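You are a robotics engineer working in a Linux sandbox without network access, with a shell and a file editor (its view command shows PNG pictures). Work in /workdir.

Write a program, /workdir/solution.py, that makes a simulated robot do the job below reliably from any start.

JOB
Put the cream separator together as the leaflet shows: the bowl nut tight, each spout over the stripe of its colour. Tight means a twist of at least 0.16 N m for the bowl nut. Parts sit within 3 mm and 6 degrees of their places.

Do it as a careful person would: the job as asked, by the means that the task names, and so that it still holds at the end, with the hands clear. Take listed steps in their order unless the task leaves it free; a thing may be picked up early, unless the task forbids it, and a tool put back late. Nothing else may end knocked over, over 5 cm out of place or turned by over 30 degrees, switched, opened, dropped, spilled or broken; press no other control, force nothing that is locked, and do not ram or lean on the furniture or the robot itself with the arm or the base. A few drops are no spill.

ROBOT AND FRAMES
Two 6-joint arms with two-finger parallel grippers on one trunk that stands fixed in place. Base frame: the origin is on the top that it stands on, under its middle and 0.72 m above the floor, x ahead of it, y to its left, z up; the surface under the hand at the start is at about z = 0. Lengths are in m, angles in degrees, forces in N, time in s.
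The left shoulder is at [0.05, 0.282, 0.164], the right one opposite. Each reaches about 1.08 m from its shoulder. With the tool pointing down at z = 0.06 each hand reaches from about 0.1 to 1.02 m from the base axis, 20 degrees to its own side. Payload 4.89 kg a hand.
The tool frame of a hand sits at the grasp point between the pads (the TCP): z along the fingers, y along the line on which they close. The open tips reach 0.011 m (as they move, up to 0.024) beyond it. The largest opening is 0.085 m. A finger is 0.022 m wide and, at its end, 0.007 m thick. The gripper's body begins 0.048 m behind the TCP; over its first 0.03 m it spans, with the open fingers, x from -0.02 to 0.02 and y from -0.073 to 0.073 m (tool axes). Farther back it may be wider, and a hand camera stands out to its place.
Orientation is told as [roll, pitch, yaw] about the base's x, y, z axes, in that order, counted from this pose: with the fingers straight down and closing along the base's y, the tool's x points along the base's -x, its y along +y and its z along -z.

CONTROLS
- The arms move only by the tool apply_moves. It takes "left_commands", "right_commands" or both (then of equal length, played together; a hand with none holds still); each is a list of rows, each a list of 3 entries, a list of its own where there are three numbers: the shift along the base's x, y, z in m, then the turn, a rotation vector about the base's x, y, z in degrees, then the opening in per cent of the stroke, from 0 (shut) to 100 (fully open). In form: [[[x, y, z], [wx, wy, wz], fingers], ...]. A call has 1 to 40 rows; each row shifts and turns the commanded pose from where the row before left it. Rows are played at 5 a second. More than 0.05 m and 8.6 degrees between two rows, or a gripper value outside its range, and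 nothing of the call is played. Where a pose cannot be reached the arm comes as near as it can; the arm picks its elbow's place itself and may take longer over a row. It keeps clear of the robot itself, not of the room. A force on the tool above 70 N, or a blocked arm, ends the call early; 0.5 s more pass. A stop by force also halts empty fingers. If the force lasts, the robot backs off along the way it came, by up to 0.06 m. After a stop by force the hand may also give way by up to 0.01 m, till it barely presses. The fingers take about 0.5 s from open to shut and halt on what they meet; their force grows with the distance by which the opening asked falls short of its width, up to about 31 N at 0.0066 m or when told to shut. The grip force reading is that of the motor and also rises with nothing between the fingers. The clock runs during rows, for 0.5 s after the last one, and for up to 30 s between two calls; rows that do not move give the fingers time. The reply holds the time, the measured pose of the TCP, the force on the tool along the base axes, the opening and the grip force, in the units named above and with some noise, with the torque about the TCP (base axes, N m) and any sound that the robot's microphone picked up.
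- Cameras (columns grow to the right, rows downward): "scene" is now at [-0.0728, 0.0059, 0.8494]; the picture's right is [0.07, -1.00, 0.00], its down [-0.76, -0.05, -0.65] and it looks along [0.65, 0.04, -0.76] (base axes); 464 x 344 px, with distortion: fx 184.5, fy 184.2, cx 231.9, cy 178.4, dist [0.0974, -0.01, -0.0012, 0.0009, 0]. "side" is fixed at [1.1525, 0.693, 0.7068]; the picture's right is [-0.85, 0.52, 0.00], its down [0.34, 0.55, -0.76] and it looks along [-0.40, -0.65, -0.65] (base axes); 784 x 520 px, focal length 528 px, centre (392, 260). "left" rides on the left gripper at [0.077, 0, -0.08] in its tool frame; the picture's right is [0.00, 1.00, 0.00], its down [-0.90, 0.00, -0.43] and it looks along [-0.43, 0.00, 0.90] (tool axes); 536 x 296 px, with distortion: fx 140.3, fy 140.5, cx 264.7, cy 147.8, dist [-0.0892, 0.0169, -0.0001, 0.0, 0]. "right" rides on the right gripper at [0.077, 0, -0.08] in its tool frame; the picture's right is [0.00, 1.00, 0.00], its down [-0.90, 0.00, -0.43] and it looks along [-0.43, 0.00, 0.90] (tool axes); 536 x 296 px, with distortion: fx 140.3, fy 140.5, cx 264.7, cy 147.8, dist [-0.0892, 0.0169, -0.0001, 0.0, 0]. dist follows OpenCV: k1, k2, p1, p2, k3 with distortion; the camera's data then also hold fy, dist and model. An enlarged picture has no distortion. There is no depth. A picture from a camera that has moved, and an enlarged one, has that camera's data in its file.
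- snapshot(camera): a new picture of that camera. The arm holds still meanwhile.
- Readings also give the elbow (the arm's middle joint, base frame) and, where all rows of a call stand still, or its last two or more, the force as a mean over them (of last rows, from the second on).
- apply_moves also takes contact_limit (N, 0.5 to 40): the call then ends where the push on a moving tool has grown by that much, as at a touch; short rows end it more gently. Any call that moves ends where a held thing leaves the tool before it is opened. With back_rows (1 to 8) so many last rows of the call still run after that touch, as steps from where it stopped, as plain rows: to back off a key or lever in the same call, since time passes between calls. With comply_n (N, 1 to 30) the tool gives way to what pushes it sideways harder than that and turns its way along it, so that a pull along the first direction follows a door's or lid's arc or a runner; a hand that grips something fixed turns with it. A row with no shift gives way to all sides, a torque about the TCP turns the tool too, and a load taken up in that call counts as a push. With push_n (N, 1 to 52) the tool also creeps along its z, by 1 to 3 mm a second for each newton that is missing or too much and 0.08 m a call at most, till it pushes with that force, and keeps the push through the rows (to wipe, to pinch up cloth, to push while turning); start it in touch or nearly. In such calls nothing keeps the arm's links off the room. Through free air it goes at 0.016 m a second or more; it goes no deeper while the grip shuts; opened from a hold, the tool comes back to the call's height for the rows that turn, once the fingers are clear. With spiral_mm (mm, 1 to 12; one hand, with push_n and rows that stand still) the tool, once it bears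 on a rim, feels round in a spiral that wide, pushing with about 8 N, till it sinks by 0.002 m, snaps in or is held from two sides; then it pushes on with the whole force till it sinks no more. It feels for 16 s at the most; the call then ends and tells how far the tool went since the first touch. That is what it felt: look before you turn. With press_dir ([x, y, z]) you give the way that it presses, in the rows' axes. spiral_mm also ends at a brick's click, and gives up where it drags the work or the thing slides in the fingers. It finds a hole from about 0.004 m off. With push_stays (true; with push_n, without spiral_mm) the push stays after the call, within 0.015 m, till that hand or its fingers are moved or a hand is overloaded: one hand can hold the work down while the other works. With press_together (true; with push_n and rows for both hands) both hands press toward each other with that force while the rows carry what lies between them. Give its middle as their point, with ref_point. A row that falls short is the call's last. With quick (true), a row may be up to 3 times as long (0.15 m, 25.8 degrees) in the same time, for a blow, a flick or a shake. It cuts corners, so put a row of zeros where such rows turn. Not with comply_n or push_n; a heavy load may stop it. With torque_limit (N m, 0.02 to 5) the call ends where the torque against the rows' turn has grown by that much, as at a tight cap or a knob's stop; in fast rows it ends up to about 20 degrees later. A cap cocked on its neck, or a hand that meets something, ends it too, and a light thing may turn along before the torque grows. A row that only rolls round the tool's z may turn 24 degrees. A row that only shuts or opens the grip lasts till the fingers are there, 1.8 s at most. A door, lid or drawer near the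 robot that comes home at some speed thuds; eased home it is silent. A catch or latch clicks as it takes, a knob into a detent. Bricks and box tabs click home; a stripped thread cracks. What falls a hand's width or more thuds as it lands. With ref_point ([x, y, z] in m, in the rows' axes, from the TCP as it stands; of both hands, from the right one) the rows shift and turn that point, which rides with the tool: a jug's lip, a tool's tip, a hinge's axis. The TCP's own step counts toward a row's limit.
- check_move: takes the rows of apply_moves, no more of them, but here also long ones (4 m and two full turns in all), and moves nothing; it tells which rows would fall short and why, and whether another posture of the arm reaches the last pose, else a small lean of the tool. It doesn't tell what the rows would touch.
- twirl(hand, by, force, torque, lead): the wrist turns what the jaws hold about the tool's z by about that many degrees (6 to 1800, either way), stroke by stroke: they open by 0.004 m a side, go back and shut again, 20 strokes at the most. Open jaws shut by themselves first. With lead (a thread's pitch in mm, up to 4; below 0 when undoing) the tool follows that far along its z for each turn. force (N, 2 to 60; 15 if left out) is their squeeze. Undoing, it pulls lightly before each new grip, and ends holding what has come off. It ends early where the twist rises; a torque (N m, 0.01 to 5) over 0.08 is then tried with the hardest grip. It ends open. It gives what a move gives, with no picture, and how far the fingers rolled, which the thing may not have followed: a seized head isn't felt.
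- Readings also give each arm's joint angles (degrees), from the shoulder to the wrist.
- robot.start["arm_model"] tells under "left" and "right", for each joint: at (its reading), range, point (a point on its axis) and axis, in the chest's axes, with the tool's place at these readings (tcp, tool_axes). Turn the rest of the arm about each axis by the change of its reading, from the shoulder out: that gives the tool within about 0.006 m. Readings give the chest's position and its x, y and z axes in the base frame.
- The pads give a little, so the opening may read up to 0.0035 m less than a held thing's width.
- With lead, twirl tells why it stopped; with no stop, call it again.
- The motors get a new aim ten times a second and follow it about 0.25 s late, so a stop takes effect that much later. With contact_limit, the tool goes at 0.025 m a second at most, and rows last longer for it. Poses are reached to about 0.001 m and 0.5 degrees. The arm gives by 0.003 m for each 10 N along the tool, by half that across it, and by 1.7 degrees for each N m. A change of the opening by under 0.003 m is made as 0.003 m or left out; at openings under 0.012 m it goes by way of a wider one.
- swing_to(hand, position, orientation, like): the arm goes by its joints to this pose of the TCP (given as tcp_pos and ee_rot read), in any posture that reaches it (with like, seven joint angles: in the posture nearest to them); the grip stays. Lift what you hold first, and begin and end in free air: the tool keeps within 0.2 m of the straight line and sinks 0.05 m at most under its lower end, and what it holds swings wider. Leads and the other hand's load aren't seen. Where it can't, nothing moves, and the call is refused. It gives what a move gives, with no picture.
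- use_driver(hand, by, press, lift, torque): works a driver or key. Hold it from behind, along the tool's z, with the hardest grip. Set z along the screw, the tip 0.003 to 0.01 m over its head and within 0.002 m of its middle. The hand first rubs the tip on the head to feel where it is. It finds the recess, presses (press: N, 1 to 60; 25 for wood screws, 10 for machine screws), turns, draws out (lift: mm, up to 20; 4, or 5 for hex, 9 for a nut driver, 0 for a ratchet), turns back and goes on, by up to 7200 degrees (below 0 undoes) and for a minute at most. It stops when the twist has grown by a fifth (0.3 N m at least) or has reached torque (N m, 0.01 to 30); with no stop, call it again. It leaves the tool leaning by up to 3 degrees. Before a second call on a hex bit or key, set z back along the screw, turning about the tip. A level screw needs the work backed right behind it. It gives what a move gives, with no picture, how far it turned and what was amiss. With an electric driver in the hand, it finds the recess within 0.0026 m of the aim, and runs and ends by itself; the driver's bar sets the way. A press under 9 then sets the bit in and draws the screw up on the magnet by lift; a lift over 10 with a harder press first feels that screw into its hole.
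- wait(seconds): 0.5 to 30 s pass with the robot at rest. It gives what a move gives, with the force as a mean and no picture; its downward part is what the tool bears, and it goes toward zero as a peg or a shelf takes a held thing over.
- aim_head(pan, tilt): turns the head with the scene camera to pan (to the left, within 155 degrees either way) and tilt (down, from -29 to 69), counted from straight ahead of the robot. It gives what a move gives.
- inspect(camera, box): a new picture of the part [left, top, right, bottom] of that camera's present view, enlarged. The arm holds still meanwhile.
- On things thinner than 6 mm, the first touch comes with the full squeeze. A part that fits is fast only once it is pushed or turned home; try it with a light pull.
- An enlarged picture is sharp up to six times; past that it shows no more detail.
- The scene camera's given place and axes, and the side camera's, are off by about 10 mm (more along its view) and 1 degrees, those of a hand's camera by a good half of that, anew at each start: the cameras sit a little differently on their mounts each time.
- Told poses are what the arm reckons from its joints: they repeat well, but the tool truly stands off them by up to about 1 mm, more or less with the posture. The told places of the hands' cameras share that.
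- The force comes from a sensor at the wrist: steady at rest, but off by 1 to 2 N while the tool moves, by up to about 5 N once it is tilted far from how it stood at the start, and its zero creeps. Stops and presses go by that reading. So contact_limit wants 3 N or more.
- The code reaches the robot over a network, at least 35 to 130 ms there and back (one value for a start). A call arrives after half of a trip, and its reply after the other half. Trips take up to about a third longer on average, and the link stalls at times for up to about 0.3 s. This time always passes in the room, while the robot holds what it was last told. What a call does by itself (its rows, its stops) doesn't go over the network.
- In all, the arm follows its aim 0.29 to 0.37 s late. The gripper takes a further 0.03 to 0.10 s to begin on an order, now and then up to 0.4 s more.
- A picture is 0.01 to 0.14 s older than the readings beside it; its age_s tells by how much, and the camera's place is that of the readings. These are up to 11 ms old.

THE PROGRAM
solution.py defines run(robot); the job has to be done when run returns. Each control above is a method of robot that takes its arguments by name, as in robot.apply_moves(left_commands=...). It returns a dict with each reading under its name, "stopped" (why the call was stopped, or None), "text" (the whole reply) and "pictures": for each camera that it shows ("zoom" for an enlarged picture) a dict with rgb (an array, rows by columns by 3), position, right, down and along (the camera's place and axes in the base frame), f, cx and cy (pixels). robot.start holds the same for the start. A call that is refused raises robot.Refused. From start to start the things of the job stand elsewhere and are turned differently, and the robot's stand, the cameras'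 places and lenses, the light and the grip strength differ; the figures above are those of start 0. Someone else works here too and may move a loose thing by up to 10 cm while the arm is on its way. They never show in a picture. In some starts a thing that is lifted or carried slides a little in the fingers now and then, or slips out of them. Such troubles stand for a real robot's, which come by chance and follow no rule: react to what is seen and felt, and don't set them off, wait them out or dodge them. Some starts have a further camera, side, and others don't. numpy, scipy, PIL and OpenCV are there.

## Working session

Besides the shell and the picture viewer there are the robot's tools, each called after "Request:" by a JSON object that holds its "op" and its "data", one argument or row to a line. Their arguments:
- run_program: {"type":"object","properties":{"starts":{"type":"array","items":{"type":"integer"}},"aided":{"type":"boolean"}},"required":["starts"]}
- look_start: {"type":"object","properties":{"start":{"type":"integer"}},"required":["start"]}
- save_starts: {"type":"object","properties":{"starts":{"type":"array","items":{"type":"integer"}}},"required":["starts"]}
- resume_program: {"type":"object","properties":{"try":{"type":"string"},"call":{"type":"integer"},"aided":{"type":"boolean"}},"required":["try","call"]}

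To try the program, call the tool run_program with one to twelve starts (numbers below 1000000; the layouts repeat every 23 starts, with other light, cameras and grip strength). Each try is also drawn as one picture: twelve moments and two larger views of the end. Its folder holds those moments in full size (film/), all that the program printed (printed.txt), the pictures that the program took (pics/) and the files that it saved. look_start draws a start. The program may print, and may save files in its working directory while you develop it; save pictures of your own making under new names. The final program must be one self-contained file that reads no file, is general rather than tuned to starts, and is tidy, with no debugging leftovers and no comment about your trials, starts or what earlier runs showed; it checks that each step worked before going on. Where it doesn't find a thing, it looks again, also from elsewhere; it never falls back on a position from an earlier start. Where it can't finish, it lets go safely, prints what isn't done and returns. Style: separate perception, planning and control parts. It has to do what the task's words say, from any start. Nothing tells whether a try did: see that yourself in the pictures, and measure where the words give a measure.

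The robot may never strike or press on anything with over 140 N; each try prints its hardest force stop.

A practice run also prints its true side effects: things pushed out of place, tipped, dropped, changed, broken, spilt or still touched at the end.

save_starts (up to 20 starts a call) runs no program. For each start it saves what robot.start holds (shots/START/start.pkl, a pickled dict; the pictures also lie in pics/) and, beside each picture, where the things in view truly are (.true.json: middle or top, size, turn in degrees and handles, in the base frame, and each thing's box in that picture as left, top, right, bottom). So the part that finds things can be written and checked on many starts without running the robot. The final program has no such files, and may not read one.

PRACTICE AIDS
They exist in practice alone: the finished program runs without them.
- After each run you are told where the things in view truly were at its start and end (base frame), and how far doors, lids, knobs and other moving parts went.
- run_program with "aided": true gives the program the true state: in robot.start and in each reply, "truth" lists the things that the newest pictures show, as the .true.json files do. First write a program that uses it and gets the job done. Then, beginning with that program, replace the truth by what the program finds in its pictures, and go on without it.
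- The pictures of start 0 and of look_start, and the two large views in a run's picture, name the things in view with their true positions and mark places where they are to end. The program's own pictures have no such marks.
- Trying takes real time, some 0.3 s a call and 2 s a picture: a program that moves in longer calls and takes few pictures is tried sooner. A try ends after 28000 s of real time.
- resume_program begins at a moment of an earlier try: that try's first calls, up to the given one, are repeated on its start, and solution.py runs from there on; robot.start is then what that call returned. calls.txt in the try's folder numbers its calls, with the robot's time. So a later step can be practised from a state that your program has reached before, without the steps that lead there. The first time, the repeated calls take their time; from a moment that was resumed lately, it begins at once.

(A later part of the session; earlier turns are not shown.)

```bash
cd /workdir && ls && wc -l src/* && cat build.py
```

```text
build.py
dev
m.py
pics
runs
shots
solution.py
src
start0
tmp
    11 src/00_head.py
   242 src/10_geometry.py
    75 src/20_parts.py
   129 src/25_job.py
   151 src/30_vision.py
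   116 src/35_fit.py
   316 src/40_scene.py
    73 src/50_arm.py
   127 src/55_room.py
   205 src/60_plan.py
   132 src/70_hand.py
   189 src/75_crew.py
   208 src/80_fitter.py
    93 src/90_job.py
  2067 total
"usage: build.py [final] [resume=runs/NNN_startS:TAG] [stop=N] [exp=file]"
import glob,sys,re
opt=dict(a.split('=') if '=' in a else (a,1) for a in sys.argv[1:])
txt='\n\n'.join(open(f).read().strip('\n')+'\n' for f in sorted(glob.glob('/workdir/src/*.py')))
if 'final' not in opt:
    res=None
    if 'resume' in opt:
        d,tag=opt['resume'].split(':'); res=f'/workdir/{d}/c/{tag}.pkl'
        print([l for l in open(f'/workdir/{d}/dev.txt') if f'==== {tag} ' in l])
    txt+=f"\nRESUME={res!r}; STOP_AT={opt.get('stop')}; EXPERIMENT={('/workdir/'+opt['exp']) if 'exp' in opt else None!r}\n"+open('/workdir/dev/tail.py').read()
compile(txt,'solution.py','exec'); open('/workdir/solution.py','w').write(txt); print(len(txt.split('\n')),'lines')
```

```bash
cd /workdir && cat src/00_head.py src/10_geometry.py src/20_parts.py src/25_job.py
```

```text
"""Puts a cream separator together with a two-armed robot."""

import heapq
from copy import copy
from dataclasses import dataclass, field, replace
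from functools import cached_property, lru_cache
from itertools import product

import cv2
import numpy as np
from scipy.spatial.transform import Rotation
# --------------------------------------------------------------------------- geometry

MM = 0.001
UP = np.array([0.0, 0.0, 1.0])
DOWN = np.diag([-1.0, 1.0, -1.0])


def unit(v):
    return v / np.linalg.norm(v, axis=-1, keepdims=True)


def turn(axis, degrees):
    return Rotation.from_euler(axis, degrees, degrees=True).as_matrix()


def spin(vector):
    """The rotation matrix of a rotation vector in radians."""
    return Rotation.from_rotvec(vector).as_matrix()


def between(a, b):
    """The shortest rotation that takes direction a to direction b."""
    return Rotation.align_vectors([b], [a])[0].as_matrix()


def angle(a, b):
    return float(np.degrees(np.arccos(np.clip(unit(a) @ unit(b), -1, 1))))


def wrap(degrees):
    return (degrees + 180) % 360 - 180


def heading(v):
    return float(np.degrees(np.arctan2(v[1], v[0])))


def level(degrees):
    """The level unit vector with that heading."""
    return np.array([np.cos(np.radians(degrees)), np.sin(np.radians(degrees)), 0.0])


def gap(a, b):
    """The distance between two points as seen from above."""
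    return float(np.hypot(a[0] - b[0], a[1] - b[1]))


def tool_axes(yaw, pitch=0.0, roll=0.0):
    """The axes of a tool that points down. A pitch above 0 leans the fingers away from the camera."""
    return turn("z", yaw) @ spin(np.radians([roll, -pitch, 0])) @ DOWN


def tool_angles(R):
    """The yaw, pitch and roll that tool_axes takes to these axes."""
    _, _, z, w = Rotation.from_matrix(R @ DOWN).as_quat()
    yaw = wrap(2 * np.degrees(np.arctan2(z, w)))
    lean = Rotation.from_matrix(turn("z", -yaw) @ R @ DOWN).as_rotvec(degrees=True)
    return np.array([yaw, -lean[1], lean[0]])


def drum(bottom, radius, height):
    """Points on the two rims of an upright cylinder."""
    rim = np.array([level(degrees) for degrees in range(0, 360, 20)]) * radius + bottom
    return np.vstack([rim, rim + UP * height])


class Pose:
    """A place p and the axes R (as columns) of a frame."""

    def __init__(self, p=(0, 0, 0), R=None):
        self.p = np.array(p, float)
        self.R = np.eye(3) if R is None else np.array(R, float)

    def __mul__(self, other):
        return Pose(self.p + self.R @ other.p, self.R @ other.R)

    def inverse(self):
        return Pose(-self.R.T @ self.p, self.R.T)

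    def out(self, points):
        return np.asarray(points) @ self.R.T + self.p

    def into(self, points):
        return (np.asarray(points) - self.p) @ self.R

    def shifted(self, shift):
        return Pose(self.p + shift, self.R)

    def raised(self, height):
        return self.shifted(UP * height)

    def apart(self, other):
        """How far two poses differ: their distance, and that of a turn on a lever of 50 mm."""
        return np.linalg.norm(self.p - other.p) + 0.05 * Rotation.from_matrix(self.R.T @ other.R).magnitude()

    @property
    def axis(self):
        return self.R[:, 2]

    @property
    def tilt(self):
        return angle(self.axis, UP)

    @property
    def yaw(self):
        return heading(self.R[:, 0])


class Lathe:
    """A turned solid. Its outline is (radius, height) in mm, counter-clockwise; a third entry 0
    marks a corner that shows only as an outline."""

    def __init__(self, outline):
        self.corners = np.array([c[:2] for c in outline], float) * MM
        self.sharp = np.array([len(c) == 2 and c[0] > 0 for c in outline])
        self.sides = np.roll(self.corners, -1, axis=0) - self.corners
        self.normals = unit(self.sides)[:, ::-1] * [1, -1]
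        self.real = self.corners[:, 0] + np.roll(self.corners[:, 0], -1) > 0

    @staticmethod
    def _round(rz, phi):
        rz = np.broadcast_to(rz, (len(phi), 2))
        return np.column_stack([rz[:, 0] * np.cos(phi), rz[:, 0] * np.sin(phi), rz[:, 1]])

    def edges(self, eye, spacing):
        """Points on the rims and on the outline as seen from eye, with tangents and normals."""
        found = []
        for k in np.flatnonzero(self.corners[:, 0] > 0):
            count = max(10, int(2 * np.pi * self.corners[k, 0] / spacing))
            phi = (np.arange(count) + 0.37 * k) * 2 * np.pi / count
            if not self.sharp[k]:
                rays = eye - self._round(self.corners[k], phi)
                phi = phi[np.prod([(self._round(self.normals[j], phi) * rays).sum(1) for j in (k - 1, k)], axis=0) < 0]
            found.append((self._round(self.corners[k], phi), self._round((1, 0), phi + np.pi / 2),
                          self._round(unit(self.normals[k] + self.normals[k - 1]), phi)))
        for k in np.flatnonzero(self.real):
            corner, side, normal = self.corners[k], self.sides[k], self.normals[k]
            count = int(np.linalg.norm(side) / spacing)
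            reach = normal[0] * np.hypot(eye[0], eye[1])
            need = normal[0] * corner[0] - normal[1] * (eye[2] - corner[1])
            if count and abs(need) < abs(reach):
                along = corner + side * (np.arange(count)[:, None] + 0.5) / count
                for sign in (-1, 1):
                    phi = np.full(count, np.arctan2(eye[1], eye[0]) + sign * np.arccos(need / reach))
                    found.append((self._round(along, phi), self._round(unit(side), phi), self._round(normal, phi)))
        return [np.vstack(column) for column in zip(*found)]

    def surface(self, spacing):
        """Points spread evenly over the surface, with their normals."""
        found = []
        for k in np.flatnonzero(self.real):
            rows = max(1, round(np.linalg.norm(self.sides[k]) / spacing))
            for row in range(rows):
                rz = self.corners[k] + self.sides[k] * (row + 0.5) / rows
                count = max(4, int(2 * np.pi * rz[0] / spacing))
                phi = (np.arange(count) + 0.37 * row) * 2 * np.pi / count
                found.append((self._round(rz, phi), self._round(self.normals[k], phi)))
        return [np.vstack(column) for column in zip(*found)]

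    def hides(self, points, eye):
        """Whether the solid lies between each point and the eye."""
        ray = eye - points
        (r0, z0), (dr, dz) = self.corners[self.real].T, self.sides[self.real].T
        dz = np.where(np.abs(dz) < 1e-6, 1e-6, dz)
        share0, share1 = (points[:, 2:] - z0) / dz, ray[:, 2:] / dz
        wide0, wide1 = r0 + dr * share0, dr * share1
        a = (ray[:, :2] ** 2).sum(1, keepdims=True) - wide1 ** 2
        b = (ray[:, :2] * points[:, :2]).sum(1, keepdims=True) - wide0 * wide1
        c = (points[:, :2] ** 2).sum(1, keepdims=True) - wide0 ** 2
        hidden = np.zeros(len(points), bool)
        with np.errstate(invalid="ignore", divide="ignore"):
            root = np.sqrt(b * b - a * c)
            for t in ((-b - root) / a, (-b + root) / a):
                share = share0 + t * share1
                hidden |= ((t > 0) & (t < 1) & (share >= 0) & (share <= 1)).any(1)
        return hidden

    def distance(self, points):
        """How far the points lie outside the solid; below 0 within it."""
        rz = np.column_stack([np.hypot(points[:, 0], points[:, 1]), points[:, 2]])[:, None] - self.corners
        share = np.clip((rz * self.sides).sum(2) / (self.sides ** 2).sum(1), 0, 1)
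        far = np.linalg.norm(rz - share[..., None] * self.sides, axis=2)[:, self.real].min(1)
        dr, dz = self.sides.T
        crossed = ((rz[..., 1] > 0) != (rz[..., 1] > dz)) & ((rz[..., 0] * dz - rz[..., 1] * dr) * dz < 0)
        return np.where(crossed.sum(1) % 2, -far, far)


class Block:
    """A box between two corners, given in m."""

    def __init__(self, low, high):
        self.low, self.high = np.array(low, float), np.array(high, float)

    @property
    def corners(self):
        return np.array(list(product(*zip(self.low, self.high))))

    def _grid(self, spacing):
        """Points all over the box, and for each the faces that it lies on (-1, 0 or 1 along each axis)."""
        counts = np.ceil((self.high - self.low) / spacing).astype(int)
        index = np.indices(counts + 1).reshape(3, -1).T
        return self.low + (self.high - self.low) * index / counts, (index == counts) * 1.0 - (index == 0)

    def edges(self, eye, spacing):
        points, faces = self._grid(spacing)
        on = np.abs(faces).sum(1) == 2
        return points[on], 1 - np.abs(faces[on]), unit(faces[on])

    def surface(self, spacing):
        points, faces = self._grid(spacing)
        on = faces.any(1)
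        return points[on], unit(faces[on])

    def hides(self, points, eye):
        ray = eye - points
        t = (np.array([self.low, self.high])[:, None] - points) / np.where(ray == 0, 1e-9, ray)
        enter, leave = t.min(0).max(1), t.max(0).min(1)
        return (enter < leave) & (leave > 0) & (enter < 1)

    def distance(self, points):
        beyond = np.maximum(self.low - points, points - self.high)
        return np.linalg.norm(np.maximum(beyond, 0), axis=1) + np.minimum(beyond.max(1), 0)


class Shape:
    """A rigid body made of solids, each given alone or as (solid, its pose in the body)."""

    def __init__(self, *pieces, spacing=0.004):
        self.pieces = [piece if isinstance(piece, tuple) else (piece, Pose()) for piece in pieces]
        skins = [(place, *solid.surface(spacing)) for solid, place in self.pieces]
        self.skin = np.vstack([place.out(points) for place, points, _ in skins])
        self.normals = np.vstack([normals @ place.R.T for place, _, normals in skins])
        self.bounds = Block(self.skin.min(0) - spacing / 2, self.skin.max(0) + spacing / 2)
        self.middle = (self.bounds.low + self.bounds.high) / 2
        self.radius = np.linalg.norm(self.skin - self.middle, axis=1).max() + spacing

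    @cached_property
    def parts(self):
        return [Shape(piece) for piece in self.pieces]

    def distance(self, points):
        return np.min([solid.distance(place.into(points)) for solid, place in self.pieces], axis=0)
# --------------------------------------------------------------------------- models: the gripper and the parts

STROKE = 0.0853


def finger_reach(width):
    """How far the finger tips stand out beyond the TCP at an opening."""
    return float(min(0.0241, np.sqrt(0.05715 ** 2 - (width / 2 - 0.0052) ** 2) - 0.0321))


def finger_blocks(width, grown=0.0):
    """Boxes in the tool frame that cover the fingers and the palm; the two pads come first."""
    tip, half = finger_reach(width), width / 2
    one = [((-0.011, half, tip - 0.038), (0.011, half + 0.0075, tip)),
           ((-0.009, half + 0.002, tip - 0.04), (0.009, half + 0.014, tip - 0.013)),
           ((-0.02, half, tip - 0.055), (0.02, half + 0.018, tip - 0.037)),
           ((-0.014, half + 0.018, tip - 0.055), (0.014, half + 0.033, tip - 0.037)),
           ((-0.02, min(half, 0.014), -0.095), (0.02, min(half + 0.055, 0.074), tip - 0.052))]
    boxes = [box for lo, hi in one for box in ((lo, hi), ((lo[0], -hi[1], lo[2]), (hi[0], -lo[1], hi[2])))]
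    boxes.append(((-0.022, -0.045, -0.08), (0.022, 0.045, -0.048)))
    return [Block(np.array(lo) - grown, np.array(hi) + grown) for lo, hi in boxes]


HOUSING = [Block((-0.034, -0.034, -0.125), (0.034, 0.034, -0.082)),
           Block((0.064, -0.018, -0.12), (0.102, 0.018, -0.078)),
           Block((0.034, -0.01, -0.132), (0.07, 0.01, -0.105)),
           Block((-0.058, -0.022, -0.125), (-0.034, 0.022, -0.073))]


def spout(height):
    """The outlet tube of a spout; it points along the part's x."""
    return Lathe([(0, 0), (9.4, 0, 0), (9.4, 70), (6.4, 70), (6.4, 60, 0), (0, 60)]), Pose(
        (0.0475, 0, height * MM), turn("y", 90))


def post(radius, height):
    return Lathe([(0, 0), (radius, 0), (radius, height), (0, height)])


BASE = Shape(Lathe([(0, 0), (70, 0), (70, 10), (62.3, 13.8, 0), (62, 58, 0), (57.5, 66.5, 0), (54, 70.2),
                    (44.4, 70.2, 0), (44.4, 73, 0), (42, 76.3), (4.5, 76.3, 0), (4.5, 85.7, 0), (2.5, 89.7, 0),
                    (0, 90.5)]))
FOOT = Shape(Lathe([(0, 0), (15, 0, 0), (15, 10, 0), (36, 11), (36, 15.6), (29, 15.6, 0), (29, 17.7), (27, 19.7),
                    (5.8, 19.7, 0), (5.8, 80.7), (6, 93, 0), (5, 96), (0, 96)]))
RING = Shape(Lathe([(30, 0), (35.5, 0), (35.5, 4.8), (30, 4.8)]), spacing=0.003)
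DISTRIBUTOR = Shape(Lathe([(6.5, 0, 0), (26, 0), (26, 2), (16.3, 15), (11, 15, 0), (11, 52, 0), (9, 58), (6.5, 58)]))
DISC = Shape(Lathe([(11.6, 16.5), (11.6, 14.5, 0), (26, 0, 0), (29, 0), (29, 2), (16.5, 16.5)]))
TOP_CONE = Shape(Lathe([(26, 0, 0), (29, 0), (29, 2), (16.5, 16.5), (14.8, 16.5, 0), (14.8, 27), (11.6, 27),
                        (11.6, 14.5, 0)]))
HOOD = Shape(Lathe([(33, 0, 0), (35.5, 0), (35.5, 34.5), (19.5, 51.5), (19.5, 62.7), (18.5, 63.7), (6.8, 63.7),
                    (6.8, 60, 0), (17, 60, 0), (17, 50, 0), (33, 33, 0)]))
NUT = Shape(Lathe([(6.3, 0), (14.7, 0), (14.7, 13.2), (6.3, 13.2)]), spacing=0.003)
MILK_SPOUT = Shape(Lathe([(44.7, 0, 0), (48.6, 0), (48.6, 86.3), (44.7, 86.3), (44.7, 64, 0), (40, 64, 0), (24.3, 83),
                          (24.3, 80, 0), (40, 61, 0), (44.7, 61, 0)]), spout(73))
CREAM_SPOUT = Shape(Lathe([(44, 0, 0), (44, 6.4, 0), (48.6, 6.4), (48.6, 34), (44.9, 34), (44.9, 10, 0), (38, 10, 0),
                           (20, 21), (20, 18, 0), (38, 7, 0), (41, 7, 0), (41, 0, 0)]), spout(20))
CHAMBER = Shape(Lathe([(0, 0), (44, 0, 0), (44, 6.6, 0), (48.5, 6.6), (48.5, 44.6), (44.8, 44.6), (44.8, 10.6), (0, 10.6)]))
FLOAT = Shape(Lathe([(0, 0), (39, 0), (39, 10.7), (8, 13.4), (8, 26.5), (5.9, 28.4), (0, 28.4)]))
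TANK = Shape(Lathe([(0, 0), (44, 0, 0), (44, 7, 0), (52, 7, 0), (75, 25, 0), (88, 45, 0), (92.1, 80.5), (88.8, 80.5),
                    (85, 47, 0), (72, 27, 0), (48.5, 10.3), (11.8, 10.3, 0), (11.8, 32.5), (8, 32.5), (5.6, 28, 0),
                    (5.6, 10.2, 0), (0, 10.2)]), spacing=0.005)
STOPPER = Shape(Lathe([(0, 0), (3, 0), (5, 5, 0), (5, 60, 0), (0, 60)]),
                Lathe([(0, 60), (6.5, 60), (11, 65, 0), (11, 80, 0), (8, 83), (0, 83)]), spacing=0.003)
PLANK = Block((-0.146, -0.429, -0.01), (0.24, 0.445, 0))
DRYING_BOARD = Shape(PLANK, spacing=0.1)
HOLDER = Shape(Lathe([(5.9, 0, 0), (24, 0), (24, 28.2), (5.9, 28.2)]))
PEG = Shape(post(13, 28))
RAILS = Shape(Block((-0.04, -0.024, 0), (0.04, -0.016, 0.012)), Block((-0.04, 0.016, 0), (0.04, 0.024, 0.012)))
LEAFLET = Shape(Block((-0.003, -0.211, 0), (0, 0.211, 0.3)), spacing=0.012)
LEAFLET_ROOM = Shape(Block((-0.008, -0.216, 0), (0.005, 0.216, 0.305)), spacing=0.1)
DASHER = Shape(Lathe([(0, 135), (28, 135, 0), (28, 137), (15, 137, 0), (15, 158.5), (4, 158.5), (4, 137, 0), (0, 137)]))
DASHER_BLADES = Shape(post(58, 143), spacing=0.02)
OPEN_HAND = Shape(*finger_blocks(STROKE), *HOUSING, spacing=0.03)
TURNING_HAND = Shape(Lathe([(0, -160), (106, -160), (106, -76), (78, -76), (78, -28), (58, -28), (58, -13), (36, -13),
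                            (36, 24), (0, 24)]), spacing=0.02)
# --------------------------------------------------------------------------- models: how parts are held and where they go

BOARD = 0.010
TIP_FLOOR = -0.0025
KNOB = 0.0725
STOPPER_BALANCE = 0.055
THREAD_LEAD = 0.00175
NUT_RUN = 0.011


@dataclass(frozen=True)
class Grip:
    """A way to hold a part. The pads close to a width round a point at some height in the part: on its axis,
    or on its wall at a radius. That point lies some depth behind their tips and aside from their middle.
    The part may be let go up to some drop over its place, and lean by some slack in degrees."""
    height: float
    depth: float
    width: float
    opening: float
    pitches: tuple
    radius: float = 0.0
    aside: float = 0.0
    drop: float = 0.0
    slack: float = 1.0
    fits: bool = True

    @property
    def squeeze(self):
        return max(0.0, self.width - 0.012)

    def point(self, pitch):
        """The held point in the tool's frame."""
        return np.array([np.sign(pitch) * self.aside, 0, finger_reach(self.width) - self.depth])

    def tool(self, azimuth, pitch, wall=1):
        """The tool's pose in the part's frame."""
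        R = tool_axes(azimuth, pitch)
        return Pose(UP * self.height + R[:, 1] * wall * self.radius - R @ self.point(pitch), R)


def either(*pitches):
    return tuple(signed for pitch in pitches for signed in dict.fromkeys((pitch, -pitch)))


def wall_grip(rim, depth=0.010):
    return Grip(rim, depth, 0.005, 0.016, (-20, -10, 20, 10, -30, 30, 0), radius=0.0467)


RIM_GRIPS = (Grip(0.001, 0.005, 0.058, 0.070, either(0, 10, 20, 30), drop=0.024),
             Grip(0.001, 0.005, 0.058, 0.070, either(42, 50), aside=0.005, drop=0.024),
             Grip(0.001, 0.0012, 0.058, 0.068, (0,), drop=0.024))


@dataclass(eq=False)
class Kind:
    """A kind of thing: its shape, its colour as log(red / green) and log(blue / green), and its grips.
    It waits with its bottom at some height, maybe on a perch."""
    name: str
    shape: Shape
    hue: tuple
    grips: tuple = ()
    count: int = 1
    height: float = BOARD
    perch: Shape = None
    has_tube: bool = False

    @property
    def body(self):
        return self.shape.parts[0] if self.has_tube else self.shape


STEEL, BRASS = (0.12, -0.12), (0.35, -0.56)
base = Kind("stand", BASE, (0.43, -0.14))
foot = Kind("bowl foot", FOOT, STEEL, (Grip(0.070, 0.016, 0.012, 0.040, either(0, 10, 20, 30)),))
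ring = Kind("rubber ring", RING, (0.68, -0.23), height=0.022, perch=RAILS, grips=(
    Grip(-0.0015, 0, 0.0055, 0.015, (-48,), radius=0.03275, aside=0.011, drop=0.012, slack=4),
    Grip(0.0003, 0, 0.0055, 0.015, (-48, -43), radius=0.03275, aside=0.011, slack=4, fits=False)))
distributor = Kind("distributor", DISTRIBUTOR, BRASS, (Grip(0.042, 0.016, 0.022, 0.045, either(0, 10, 20, 30)),))
disc = Kind("cone disc", DISC, STEEL, RIM_GRIPS, count=8, height=0.022, perch=PEG)
top_cone = Kind("green top cone", TOP_CONE, (-0.22, -0.35), height=0.022, perch=PEG,
                grips=(Grip(0.0225, 0.004, 0.0296, 0.045, either(0, 10, 18)), *RIM_GRIPS))
hood = Kind("bowl hood", HOOD, STEEL, (Grip(0.0595, 0.005, 0.0387, 0.055, either(0, 10, 20)),
                                       Grip(0.026, 0.007, 0.0707, STROKE, either(20, 30))))
nut = Kind("bowl nut", NUT, BRASS, (Grip(0.007, 0.005, 0.0294, 0.045, (0,)),
                                    Grip(0.009, 0.004, 0.0294, 0.045, either(12, 24), aside=0.003, fits=False)))
milk_spout = Kind("blue spout", MILK_SPOUT, (-0.12, 0.09), (wall_grip(0.0863, 0.0085),), has_tube=True)
cream_spout = Kind("yellow spout", CREAM_SPOUT, (0.26, -0.66), (wall_grip(0.034),), has_tube=True)
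chamber = Kind("float chamber", CHAMBER, STEEL, (wall_grip(0.0446),))
tin_float = Kind("float", FLOAT, STEEL, (Grip(0.022, 0.004, 0.016, 0.032, either(0, 10, 20, 28), aside=0.003),
                                         Grip(0.0225, 0.004, 0.016, 0.032, either(42), aside=0.006)))
tank = Kind("milk tank", TANK, (0.06, -0.05), (Grip(0.023, 0.008, 0.0239, 0.040, either(0, 10, 18)),))
stopper = Kind("stopper", STOPPER, STEEL,
               (Grip(KNOB, 0.0055, 0.022, 0.040, either(45, 55, 35, 65, 20), aside=-0.005, slack=2.5),
                Grip(KNOB, 0.0055, 0.022, 0.036, either(90, 75, 105), fits=False),
                Grip(0.044, 0.003, 0.010, 0.024, either(90, 70, 110), fits=False)), height=0.0)
holder = Kind("stopper's holder", HOLDER, (0.22, -0.14))
dasher = Kind("dasher", DASHER, (0.19, -0.12), height=0.0)
ON_BOARD = (foot, ring, distributor, disc, top_cone, hood, nut, milk_spout, cream_spout, chamber, tin_float, tank, holder)
HOOD_HOLD = Grip(0.0175, 0.008, 0.0707, STROKE, (75, 77))


@dataclass
class Step:
    """A step of the leaflet. The part goes onto another one; its bottom meets that one's mouth on its way
    down to the seat (both counted from the stand's bottom). A screwed part is turned on by some degrees.
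    A step is blind if the part hides the mouth from the hand's camera. A seated part may seem
    too high or off centre by some doubt."""
    kind: Kind
    onto: Kind
    mouth: float
    seat: float
    screw: float = 0.0
    blind: bool = False
    doubt: float = 0.003


STEPS = (Step(foot, base, 0.0905, 0.0761),
         Step(ring, foot, 0.101, 0.0917, doubt=0.005),
         Step(distributor, foot, 0.1721, 0.0957, doubt=0.002),
         *(Step(disc, distributor, 0.1721, 0.098 + 0.00315 * k, doubt=0.002) for k in range(disc.count)),
         Step(top_cone, distributor, 0.1721, 0.1227, doubt=0.002),
         Step(hood, foot, 0.1721, 0.0975),
         Step(nut, foot, 0.174, 0.172, screw=150),
         Step(milk_spout, base, 0.0783, 0.070),
         Step(cream_spout, milk_spout, 0.1563, 0.1502),
         Step(chamber, cream_spout, 0.1842, 0.178),
         Step(tin_float, chamber, 0.1984, 0.1877, doubt=0.002),
         Step(tank, chamber, 0.2226, 0.2159, blind=True),
         Step(stopper, tank, 0.2484, 0.2261))
```

```bash
cd /workdir && cat src/30_vision.py src/35_fit.py
```

```text
# --------------------------------------------------------------------------- perception: pictures

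def sample(image, uv):
    """The image's values at the pixels uv (any leading shape)."""
    flat = uv.reshape(-1, 2).astype(np.float32)
    count, columns = len(flat), 4096
    if count > columns:
        flat = np.pad(flat, ((0, -count % columns), (0, 0))).reshape(-1, columns, 2)
    else:
        flat = np.pad(flat, ((0, 1), (0, 0)))[None]
    values = cv2.remap(image, flat, None, cv2.INTER_LINEAR, borderMode=cv2.BORDER_CONSTANT)
    return values.reshape(-1, *image.shape[2:])[:count].reshape(uv.shape[:-1] + image.shape[2:])


class View:
    """An undistorted picture with its camera, and the hand that carries the camera."""

    def __init__(self, picture, mount=None, tool=None, width=0.085):
        self.rgb = np.asarray(picture["rgb"])[..., :3].astype(np.float32)
        axes = np.column_stack([picture["right"], picture["down"], picture["along"]])
        self.told = Pose(picture["position"], Rotation.from_matrix(axes).as_matrix())
        self.f, self.centre = picture["f"], np.array([picture["cx"], picture["cy"]]) - 0.5
        self.size = np.array(self.rgb.shape[1::-1])
        self.tool, self.width = tool, width
        self._slopes, self._fields = None, {}
        self.mount(mount or Pose())

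    def mount(self, mount):
        """Takes the camera to sit that far off its told place."""
        self.camera, self._mask = self.told * mount, None

    def project(self, points):
        q = self.camera.into(points)
        return q[..., :2] / np.maximum(q[..., 2:], 1e-3) * self.f + self.centre

    def pixel_size(self, point):
        return max(self.camera.into(point)[2], 0.02) / self.f

    def frames(self, points, margin):
        """Whether the points lie in the picture, by a margin in pixels."""
        uv = self.project(points)
        return ((uv >= margin) & (uv < self.size - margin)).all(-1) & (self.camera.into(points)[..., 2] > 0.02)

    def shows(self, points):
        """Whether the points lie in the picture and are not behind the fingers."""
        shown = self.frames(points, 3)
        if self.tool is not None and shown.any():
            column, row = self.project(points[shown]).astype(int).T
            eye, inside = self.tool.into(self.camera.p), self.tool.into(points[shown])
            doubtful = np.flatnonzero(self.finger_mask[row, column])
            hidden = np.zeros(len(inside), bool)
            for block in finger_blocks(self.width, 0.0015) if len(doubtful) else ():
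                hidden[doubtful] |= block.hides(inside[doubtful], eye)
            shown[shown] = ~hidden
        return shown

    @property
    def finger_mask(self):
        if self._mask is None:
            self._mask = np.zeros(self.rgb.shape[:2], np.uint8)
            for block in finger_blocks(self.width, 0.0015):
                outline = np.clip(self.project(self.tool.out(block.surface(1.0)[0])), -1e4, 1e4)
                cv2.fillConvexPoly(self._mask, cv2.convexHull(outline.astype(np.int32)), 1)
        return self._mask

    @property
    def slopes(self):
        """Slopes of brightness and of two colour differences, along columns and along rows."""
        if self._slopes is None:
            log = np.log(self.rgb + 12)
            grey = cv2.GaussianBlur(log.mean(2), (0, 0), 0.8)
            hues = cv2.GaussianBlur(np.diff(log, axis=2), (0, 0), 1.1) * 1.5
            planes = np.dstack([grey, hues])
            self._slopes = [cv2.Scharr(planes, cv2.CV_32F, *way, scale=1 / 32) for way in ((1, 0), (0, 1))]
            strength = np.sqrt(sum((s ** 2).sum(2) for s in self._slopes))
            self.noise = max(0.004, float(np.percentile(strength[::3, ::3], 35)))
        return self._slopes

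    def field(self, blur):
        """How clearly an edge runs through each pixel, as cosine and sine of twice its normal's angle."""
        blur = max(0.5, round(blur * 2) / 2)
        if blur not in self._fields:
            gx, gy = self.slopes
            xx, yy, xy = (gx * gx).sum(2), (gy * gy).sum(2), (gx * gy).sum(2)
            raw = np.dstack([xx - yy, 2 * xy]) / (xx + yy + (4 * self.noise) ** 2)[..., None]
            self._fields[blur] = cv2.GaussianBlur(raw, (0, 0), blur)
        return self._fields[blur]

    def normals(self, points, tangents):
        along = unit(self.project(points + tangents * 1e-4) - self.project(points) + 1e-12)
        return along[:, ::-1] * [1, -1]

    def visible(self, points, normals, solids):
        """Whether the points can be seen past the solids, given as (shape, pose)."""
        seen = self.shows(points)
        lifted, rays = points + normals * 0.00008, unit(points - self.camera.p)
        for shape, pose in solids:
            aside = np.linalg.norm(np.cross(rays, pose.out(shape.middle) - self.camera.p), axis=1)
            for solid, place in shape.pieces:
                doubtful = seen & (aside < shape.radius)
                if doubtful.any():
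                    frame = pose * place
                    seen[doubtful] = ~solid.hides(frame.into(lifted[doubtful]), frame.into(self.camera.p))
        return seen

    def edges(self, shape, pose, spacing, others=()):
        """The points and tangents of the edges of a shape that this picture should show."""
        found = []
        for solid, place in shape.pieces:
            frame = pose * place
            points, tangents, normals = solid.edges(frame.into(self.camera.p), spacing)
            found.append((frame.out(points), tangents @ frame.R.T, normals @ frame.R.T))
        points, tangents, normals = (np.vstack(column) for column in zip(*found))
        seen = self.visible(points, normals, [(shape, pose), *others])
        return points[seen], tangents[seen]

    def colours(self, shape, pose, others=()):
        """The colours of the picture where it should show the shape's surface."""
        points, normals = pose.out(shape.skin), shape.normals @ pose.R.T
        facing = (unit(self.camera.p - points) * normals).sum(1) > 0.3
        points, normals = points[facing], normals[facing]
        return sample(self.rgb, self.project(points[self.visible(points, normals, [(shape, pose), *others])]))

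    def agreement(self, points, tangents, blur, shifts=np.zeros((1, 3))):
        """For each shift and each edge point, how clearly the picture has that edge there (-1 to 1)."""
        n = self.normals(points, tangents)
        doubled = np.column_stack([n[:, 0] ** 2 - n[:, 1] ** 2, 2 * n[:, 0] * n[:, 1]]).astype(np.float32)
        q = self.camera.into(points).astype(np.float32)[None] + (shifts @ self.camera.R).astype(np.float32)[:, None]
        uv = q[..., :2] * (self.f / np.maximum(q[..., 2:], 1e-3)) + self.centre.astype(np.float32)
        return np.einsum("knc,nc->kn", sample(self.field(blur), uv), doubled)

    def offsets(self, points, tangents, span):
        """For each edge point the distance in pixels to the picture's edge within span, how sure that
        is, and the change of that distance with the point's place."""
        uv, n = self.project(points), self.normals(points, tangents)
        steps = np.arange(-span, span + 0.01, 0.5)
        line = uv[:, None] + steps[:, None] * n[:, None]
        strip = line[:, :, None] + np.array([-1.5, 0, 1.5])[:, None] * (n[:, ::-1] * [1, -1])[:, None, None]
        gx, gy = (sample(s, strip).mean(2) for s in self.slopes)
        nx, ny = n[:, 0, None, None], n[:, 1, None, None]
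        across = np.linalg.norm(gx * nx + gy * ny, axis=2)
        aslant = np.linalg.norm(gx * ny - gy * nx, axis=2)[:, 1:-1]
        left, middle, right = across[:, :-2], across[:, 1:-1], across[:, 2:]
        sure = middle ** 2 / (middle ** 2 + (3 * self.noise) ** 2)
        sure *= (middle >= left) & (middle > right) & (aslant < 0.6 * middle)
        best = np.argmax(sure * middle ** 0.25 * np.exp(-(steps[1:-1] / span) ** 2), axis=1)
        left, middle, right, sure = (a[np.arange(len(best)), best] for a in (left, middle, right, sure))
        offset = steps[1:-1][best] + 0.25 * (left - right) / np.minimum(left - 2 * middle + right, -1e-9)
        q = self.camera.into(points)
        slope = np.column_stack([n, -(n * q[:, :2]).sum(1) / q[:, 2]]) * self.f / q[:, 2:]
        return np.where(sure > 0, offset, 0), sure, slope @ self.camera.R.T
# --------------------------------------------------------------------------- perception: fitting shapes to pictures


@dataclass
class Fit:
    """Where a shape lies, and the share of its edges that the pictures confirm."""
    pose: Pose
    support: float
    count: int


def spread(shift, tilt=0.0, yaw=0.0):
    """How far a pose may be off: along three axes in mm, then about them in degrees."""
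    return np.concatenate([np.broadcast_to(shift, 3) * MM, np.radians([*np.broadcast_to(tilt, 2), yaw])]) + 1e-7


def edge_terms(view, shape, pose, frame, span, others=()):
    """The normal equations of the small shift and turn, in a frame, that bring the shape's edges onto
    those of the picture; then how many edge points were found, and how many were looked for."""
    spacing = max(3 * view.pixel_size(frame.p), 0.0012)
    points, tangents = view.edges(shape, pose, spacing, others)
    if len(points) < 6:
        return np.zeros((6, 6)), np.zeros(6), 0.0, 0
    offsets, sure, slopes = view.offsets(points, tangents, span + 0.5)
    weights = sure * np.clip(1 - (offsets / span) ** 2, 0, 1) ** 2
    rows = np.hstack([slopes @ frame.R, np.cross(points - frame.p, slopes) @ frame.R])
    return (rows.T * weights) @ rows, rows.T @ (weights * offsets), weights.sum(), len(points)


def fit(views, shape, pose, leeway, others=(), frame=None, reach=0.002):
    """Moves a shape onto the pictures' edges that lie within some reach of its own. Its leeway counts
    in the frame, if one is given."""
    frame, moved = frame or Pose(pose.out(shape.middle)), np.zeros(6)
    for within in np.geomspace(reach, 0.0005, 3 + int(reach / 0.001)).tolist() + [0.0005]:
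        spans = [np.clip(round(2 * within / view.pixel_size(frame.p)) / 2, 2, 20) for view in views]
        terms = [edge_terms(view, shape, pose, frame, span, others) for view, span in zip(views, spans)]
        matrix, pull, found, count = (sum(column) for column in zip(*terms))
        trust = 16 / np.mean(spans) ** 2 * min(1.0, 60 / max(found, 1.0))
        step = np.linalg.solve(trust * matrix + np.diag(leeway ** -2), trust * pull - moved / leeway ** 2)
        moved += step
        pose = frame * Pose(step[:3], spin(step[3:])) * frame.inverse() * pose
    return Fit(pose, found / (count + 4), count)


def scan(views, shape, pose, shifts, step, others=()):
    """How well the pictures agree with the shape at each shift of its pose."""
    total, count = np.zeros(len(shifts)), 12
    for view in views:
        size = view.pixel_size(pose.out(shape.middle))
        points, tangents = view.edges(shape, pose, max(4 * size, min(shape.radius / 5, 0.012)), others)
        if len(points):
            total += view.agreement(points, tangents, 0.45 * step / size, shifts).sum(1)
            count += len(points)
    return total / count


def lattice(spans, step):
    """Shifts on a grid, within so much to either side along the three axes."""
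    return np.array(list(product(*(np.arange(-int(span / step), int(span / step) + 1) * step for span in spans))))


def locate(views, shape, poses, spans, leeway, others=(), frame=None, step=0.001):
    """Fits a shape that lies near one of some poses, within a span along each of the base's axes."""
    if not views:
        return Fit(poses[0], 0.0, 0)
    step = max(step, max(spans) / 10, 1.5 * min(view.pixel_size(poses[0].out(shape.middle)) for view in views))
    shifts = lattice(spans, step)
    scores = [scan(views, shape, pose, shifts, step, others) for pose in poses]
    fits = []
    for k in np.argsort([-score.max() for score in scores])[:3]:
        shift = shifts[scores[k].argmax()]
        fits.append(fit(views, shape, poses[k].shifted(shift), leeway, others, frame and frame.shifted(shift), 1.3 * step))
    return max(fits, key=lambda found: found.support)


def sweep(views, shape, rests, region, wanted, is_free):
    """The likeliest free poses of a shape that lies in a region (a block) in one of the poses of rest."""
    step = float(np.clip(shape.radius / 14, 0.002, 0.004))
    shifts, cell = lattice((10 * step, 10 * step, 0), step * 0.999), 21 * step
    peaks = []
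    for x, y in product(*(np.arange(region.low[k] + cell / 2, region.high[k] + cell / 2, cell) for k in (0, 1))):
        near = [view for view in views if view.frames((x, y, rests[0].p[2]), -15)]
        for rest in rests if near else ():
            pose = rest.shifted((x, y, 0))
            scores = scan(near, shape, pose, shifts, step)
            peaks.append((scores.max(), pose.shifted(shifts[scores.argmax()])))
    best = []
    for _, pose in sorted(peaks, key=lambda peak: -peak[0]):
        if len(best) < wanted and all(gap(pose.p, p.p) > 0.012 or angle(pose.axis, p.axis) > 30 for p in best):
            best += [pose] * is_free(pose)
    return best


def calibrate(views, shape, pose, mount):
    """The camera's true seat on its hand and the shape's pose, from views of it from several sides."""
    leeway = np.concatenate([spread((30, 30, 0.05)), spread(8, 0.8, 0.8)])
    own, moved = [], np.zeros(12)
    for view in views:
        view.mount(mount)
        own.append(locate([view], shape, [pose], (0.03, 0.03, 0.012), spread(20)).pose)
    for span in (2, 4, 3, 2, 2, 1.5):
        matrix, pull = np.diag(leeway ** -2), -moved / leeway ** 2
        for view, seen in zip(views, own):
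            terms = edge_terms(view, shape, seen, Pose(seen.p), span)
            R, lever = view.camera.R, np.cross(np.eye(3), seen.p - view.camera.p)
            rows = np.hstack([np.eye(6), -np.block([[R, -lever @ R], [np.zeros((3, 3)), R]])])
            trust = 4 * min(1.0, 60 / max(terms[2], 1.0))
            matrix += trust * rows.T @ terms[0] @ rows
            pull += trust * rows.T @ (terms[1] + terms[0][:, :3] @ (seen.p - pose.p))
        step = np.linalg.solve(matrix, pull)
        moved += step
        pose, mount = pose.shifted(step[:3]), mount * Pose(step[6:9], spin(step[9:]))
        own = [pose] * len(views)
        for view in views:
            view.mount(mount)
    return mount, pose
```

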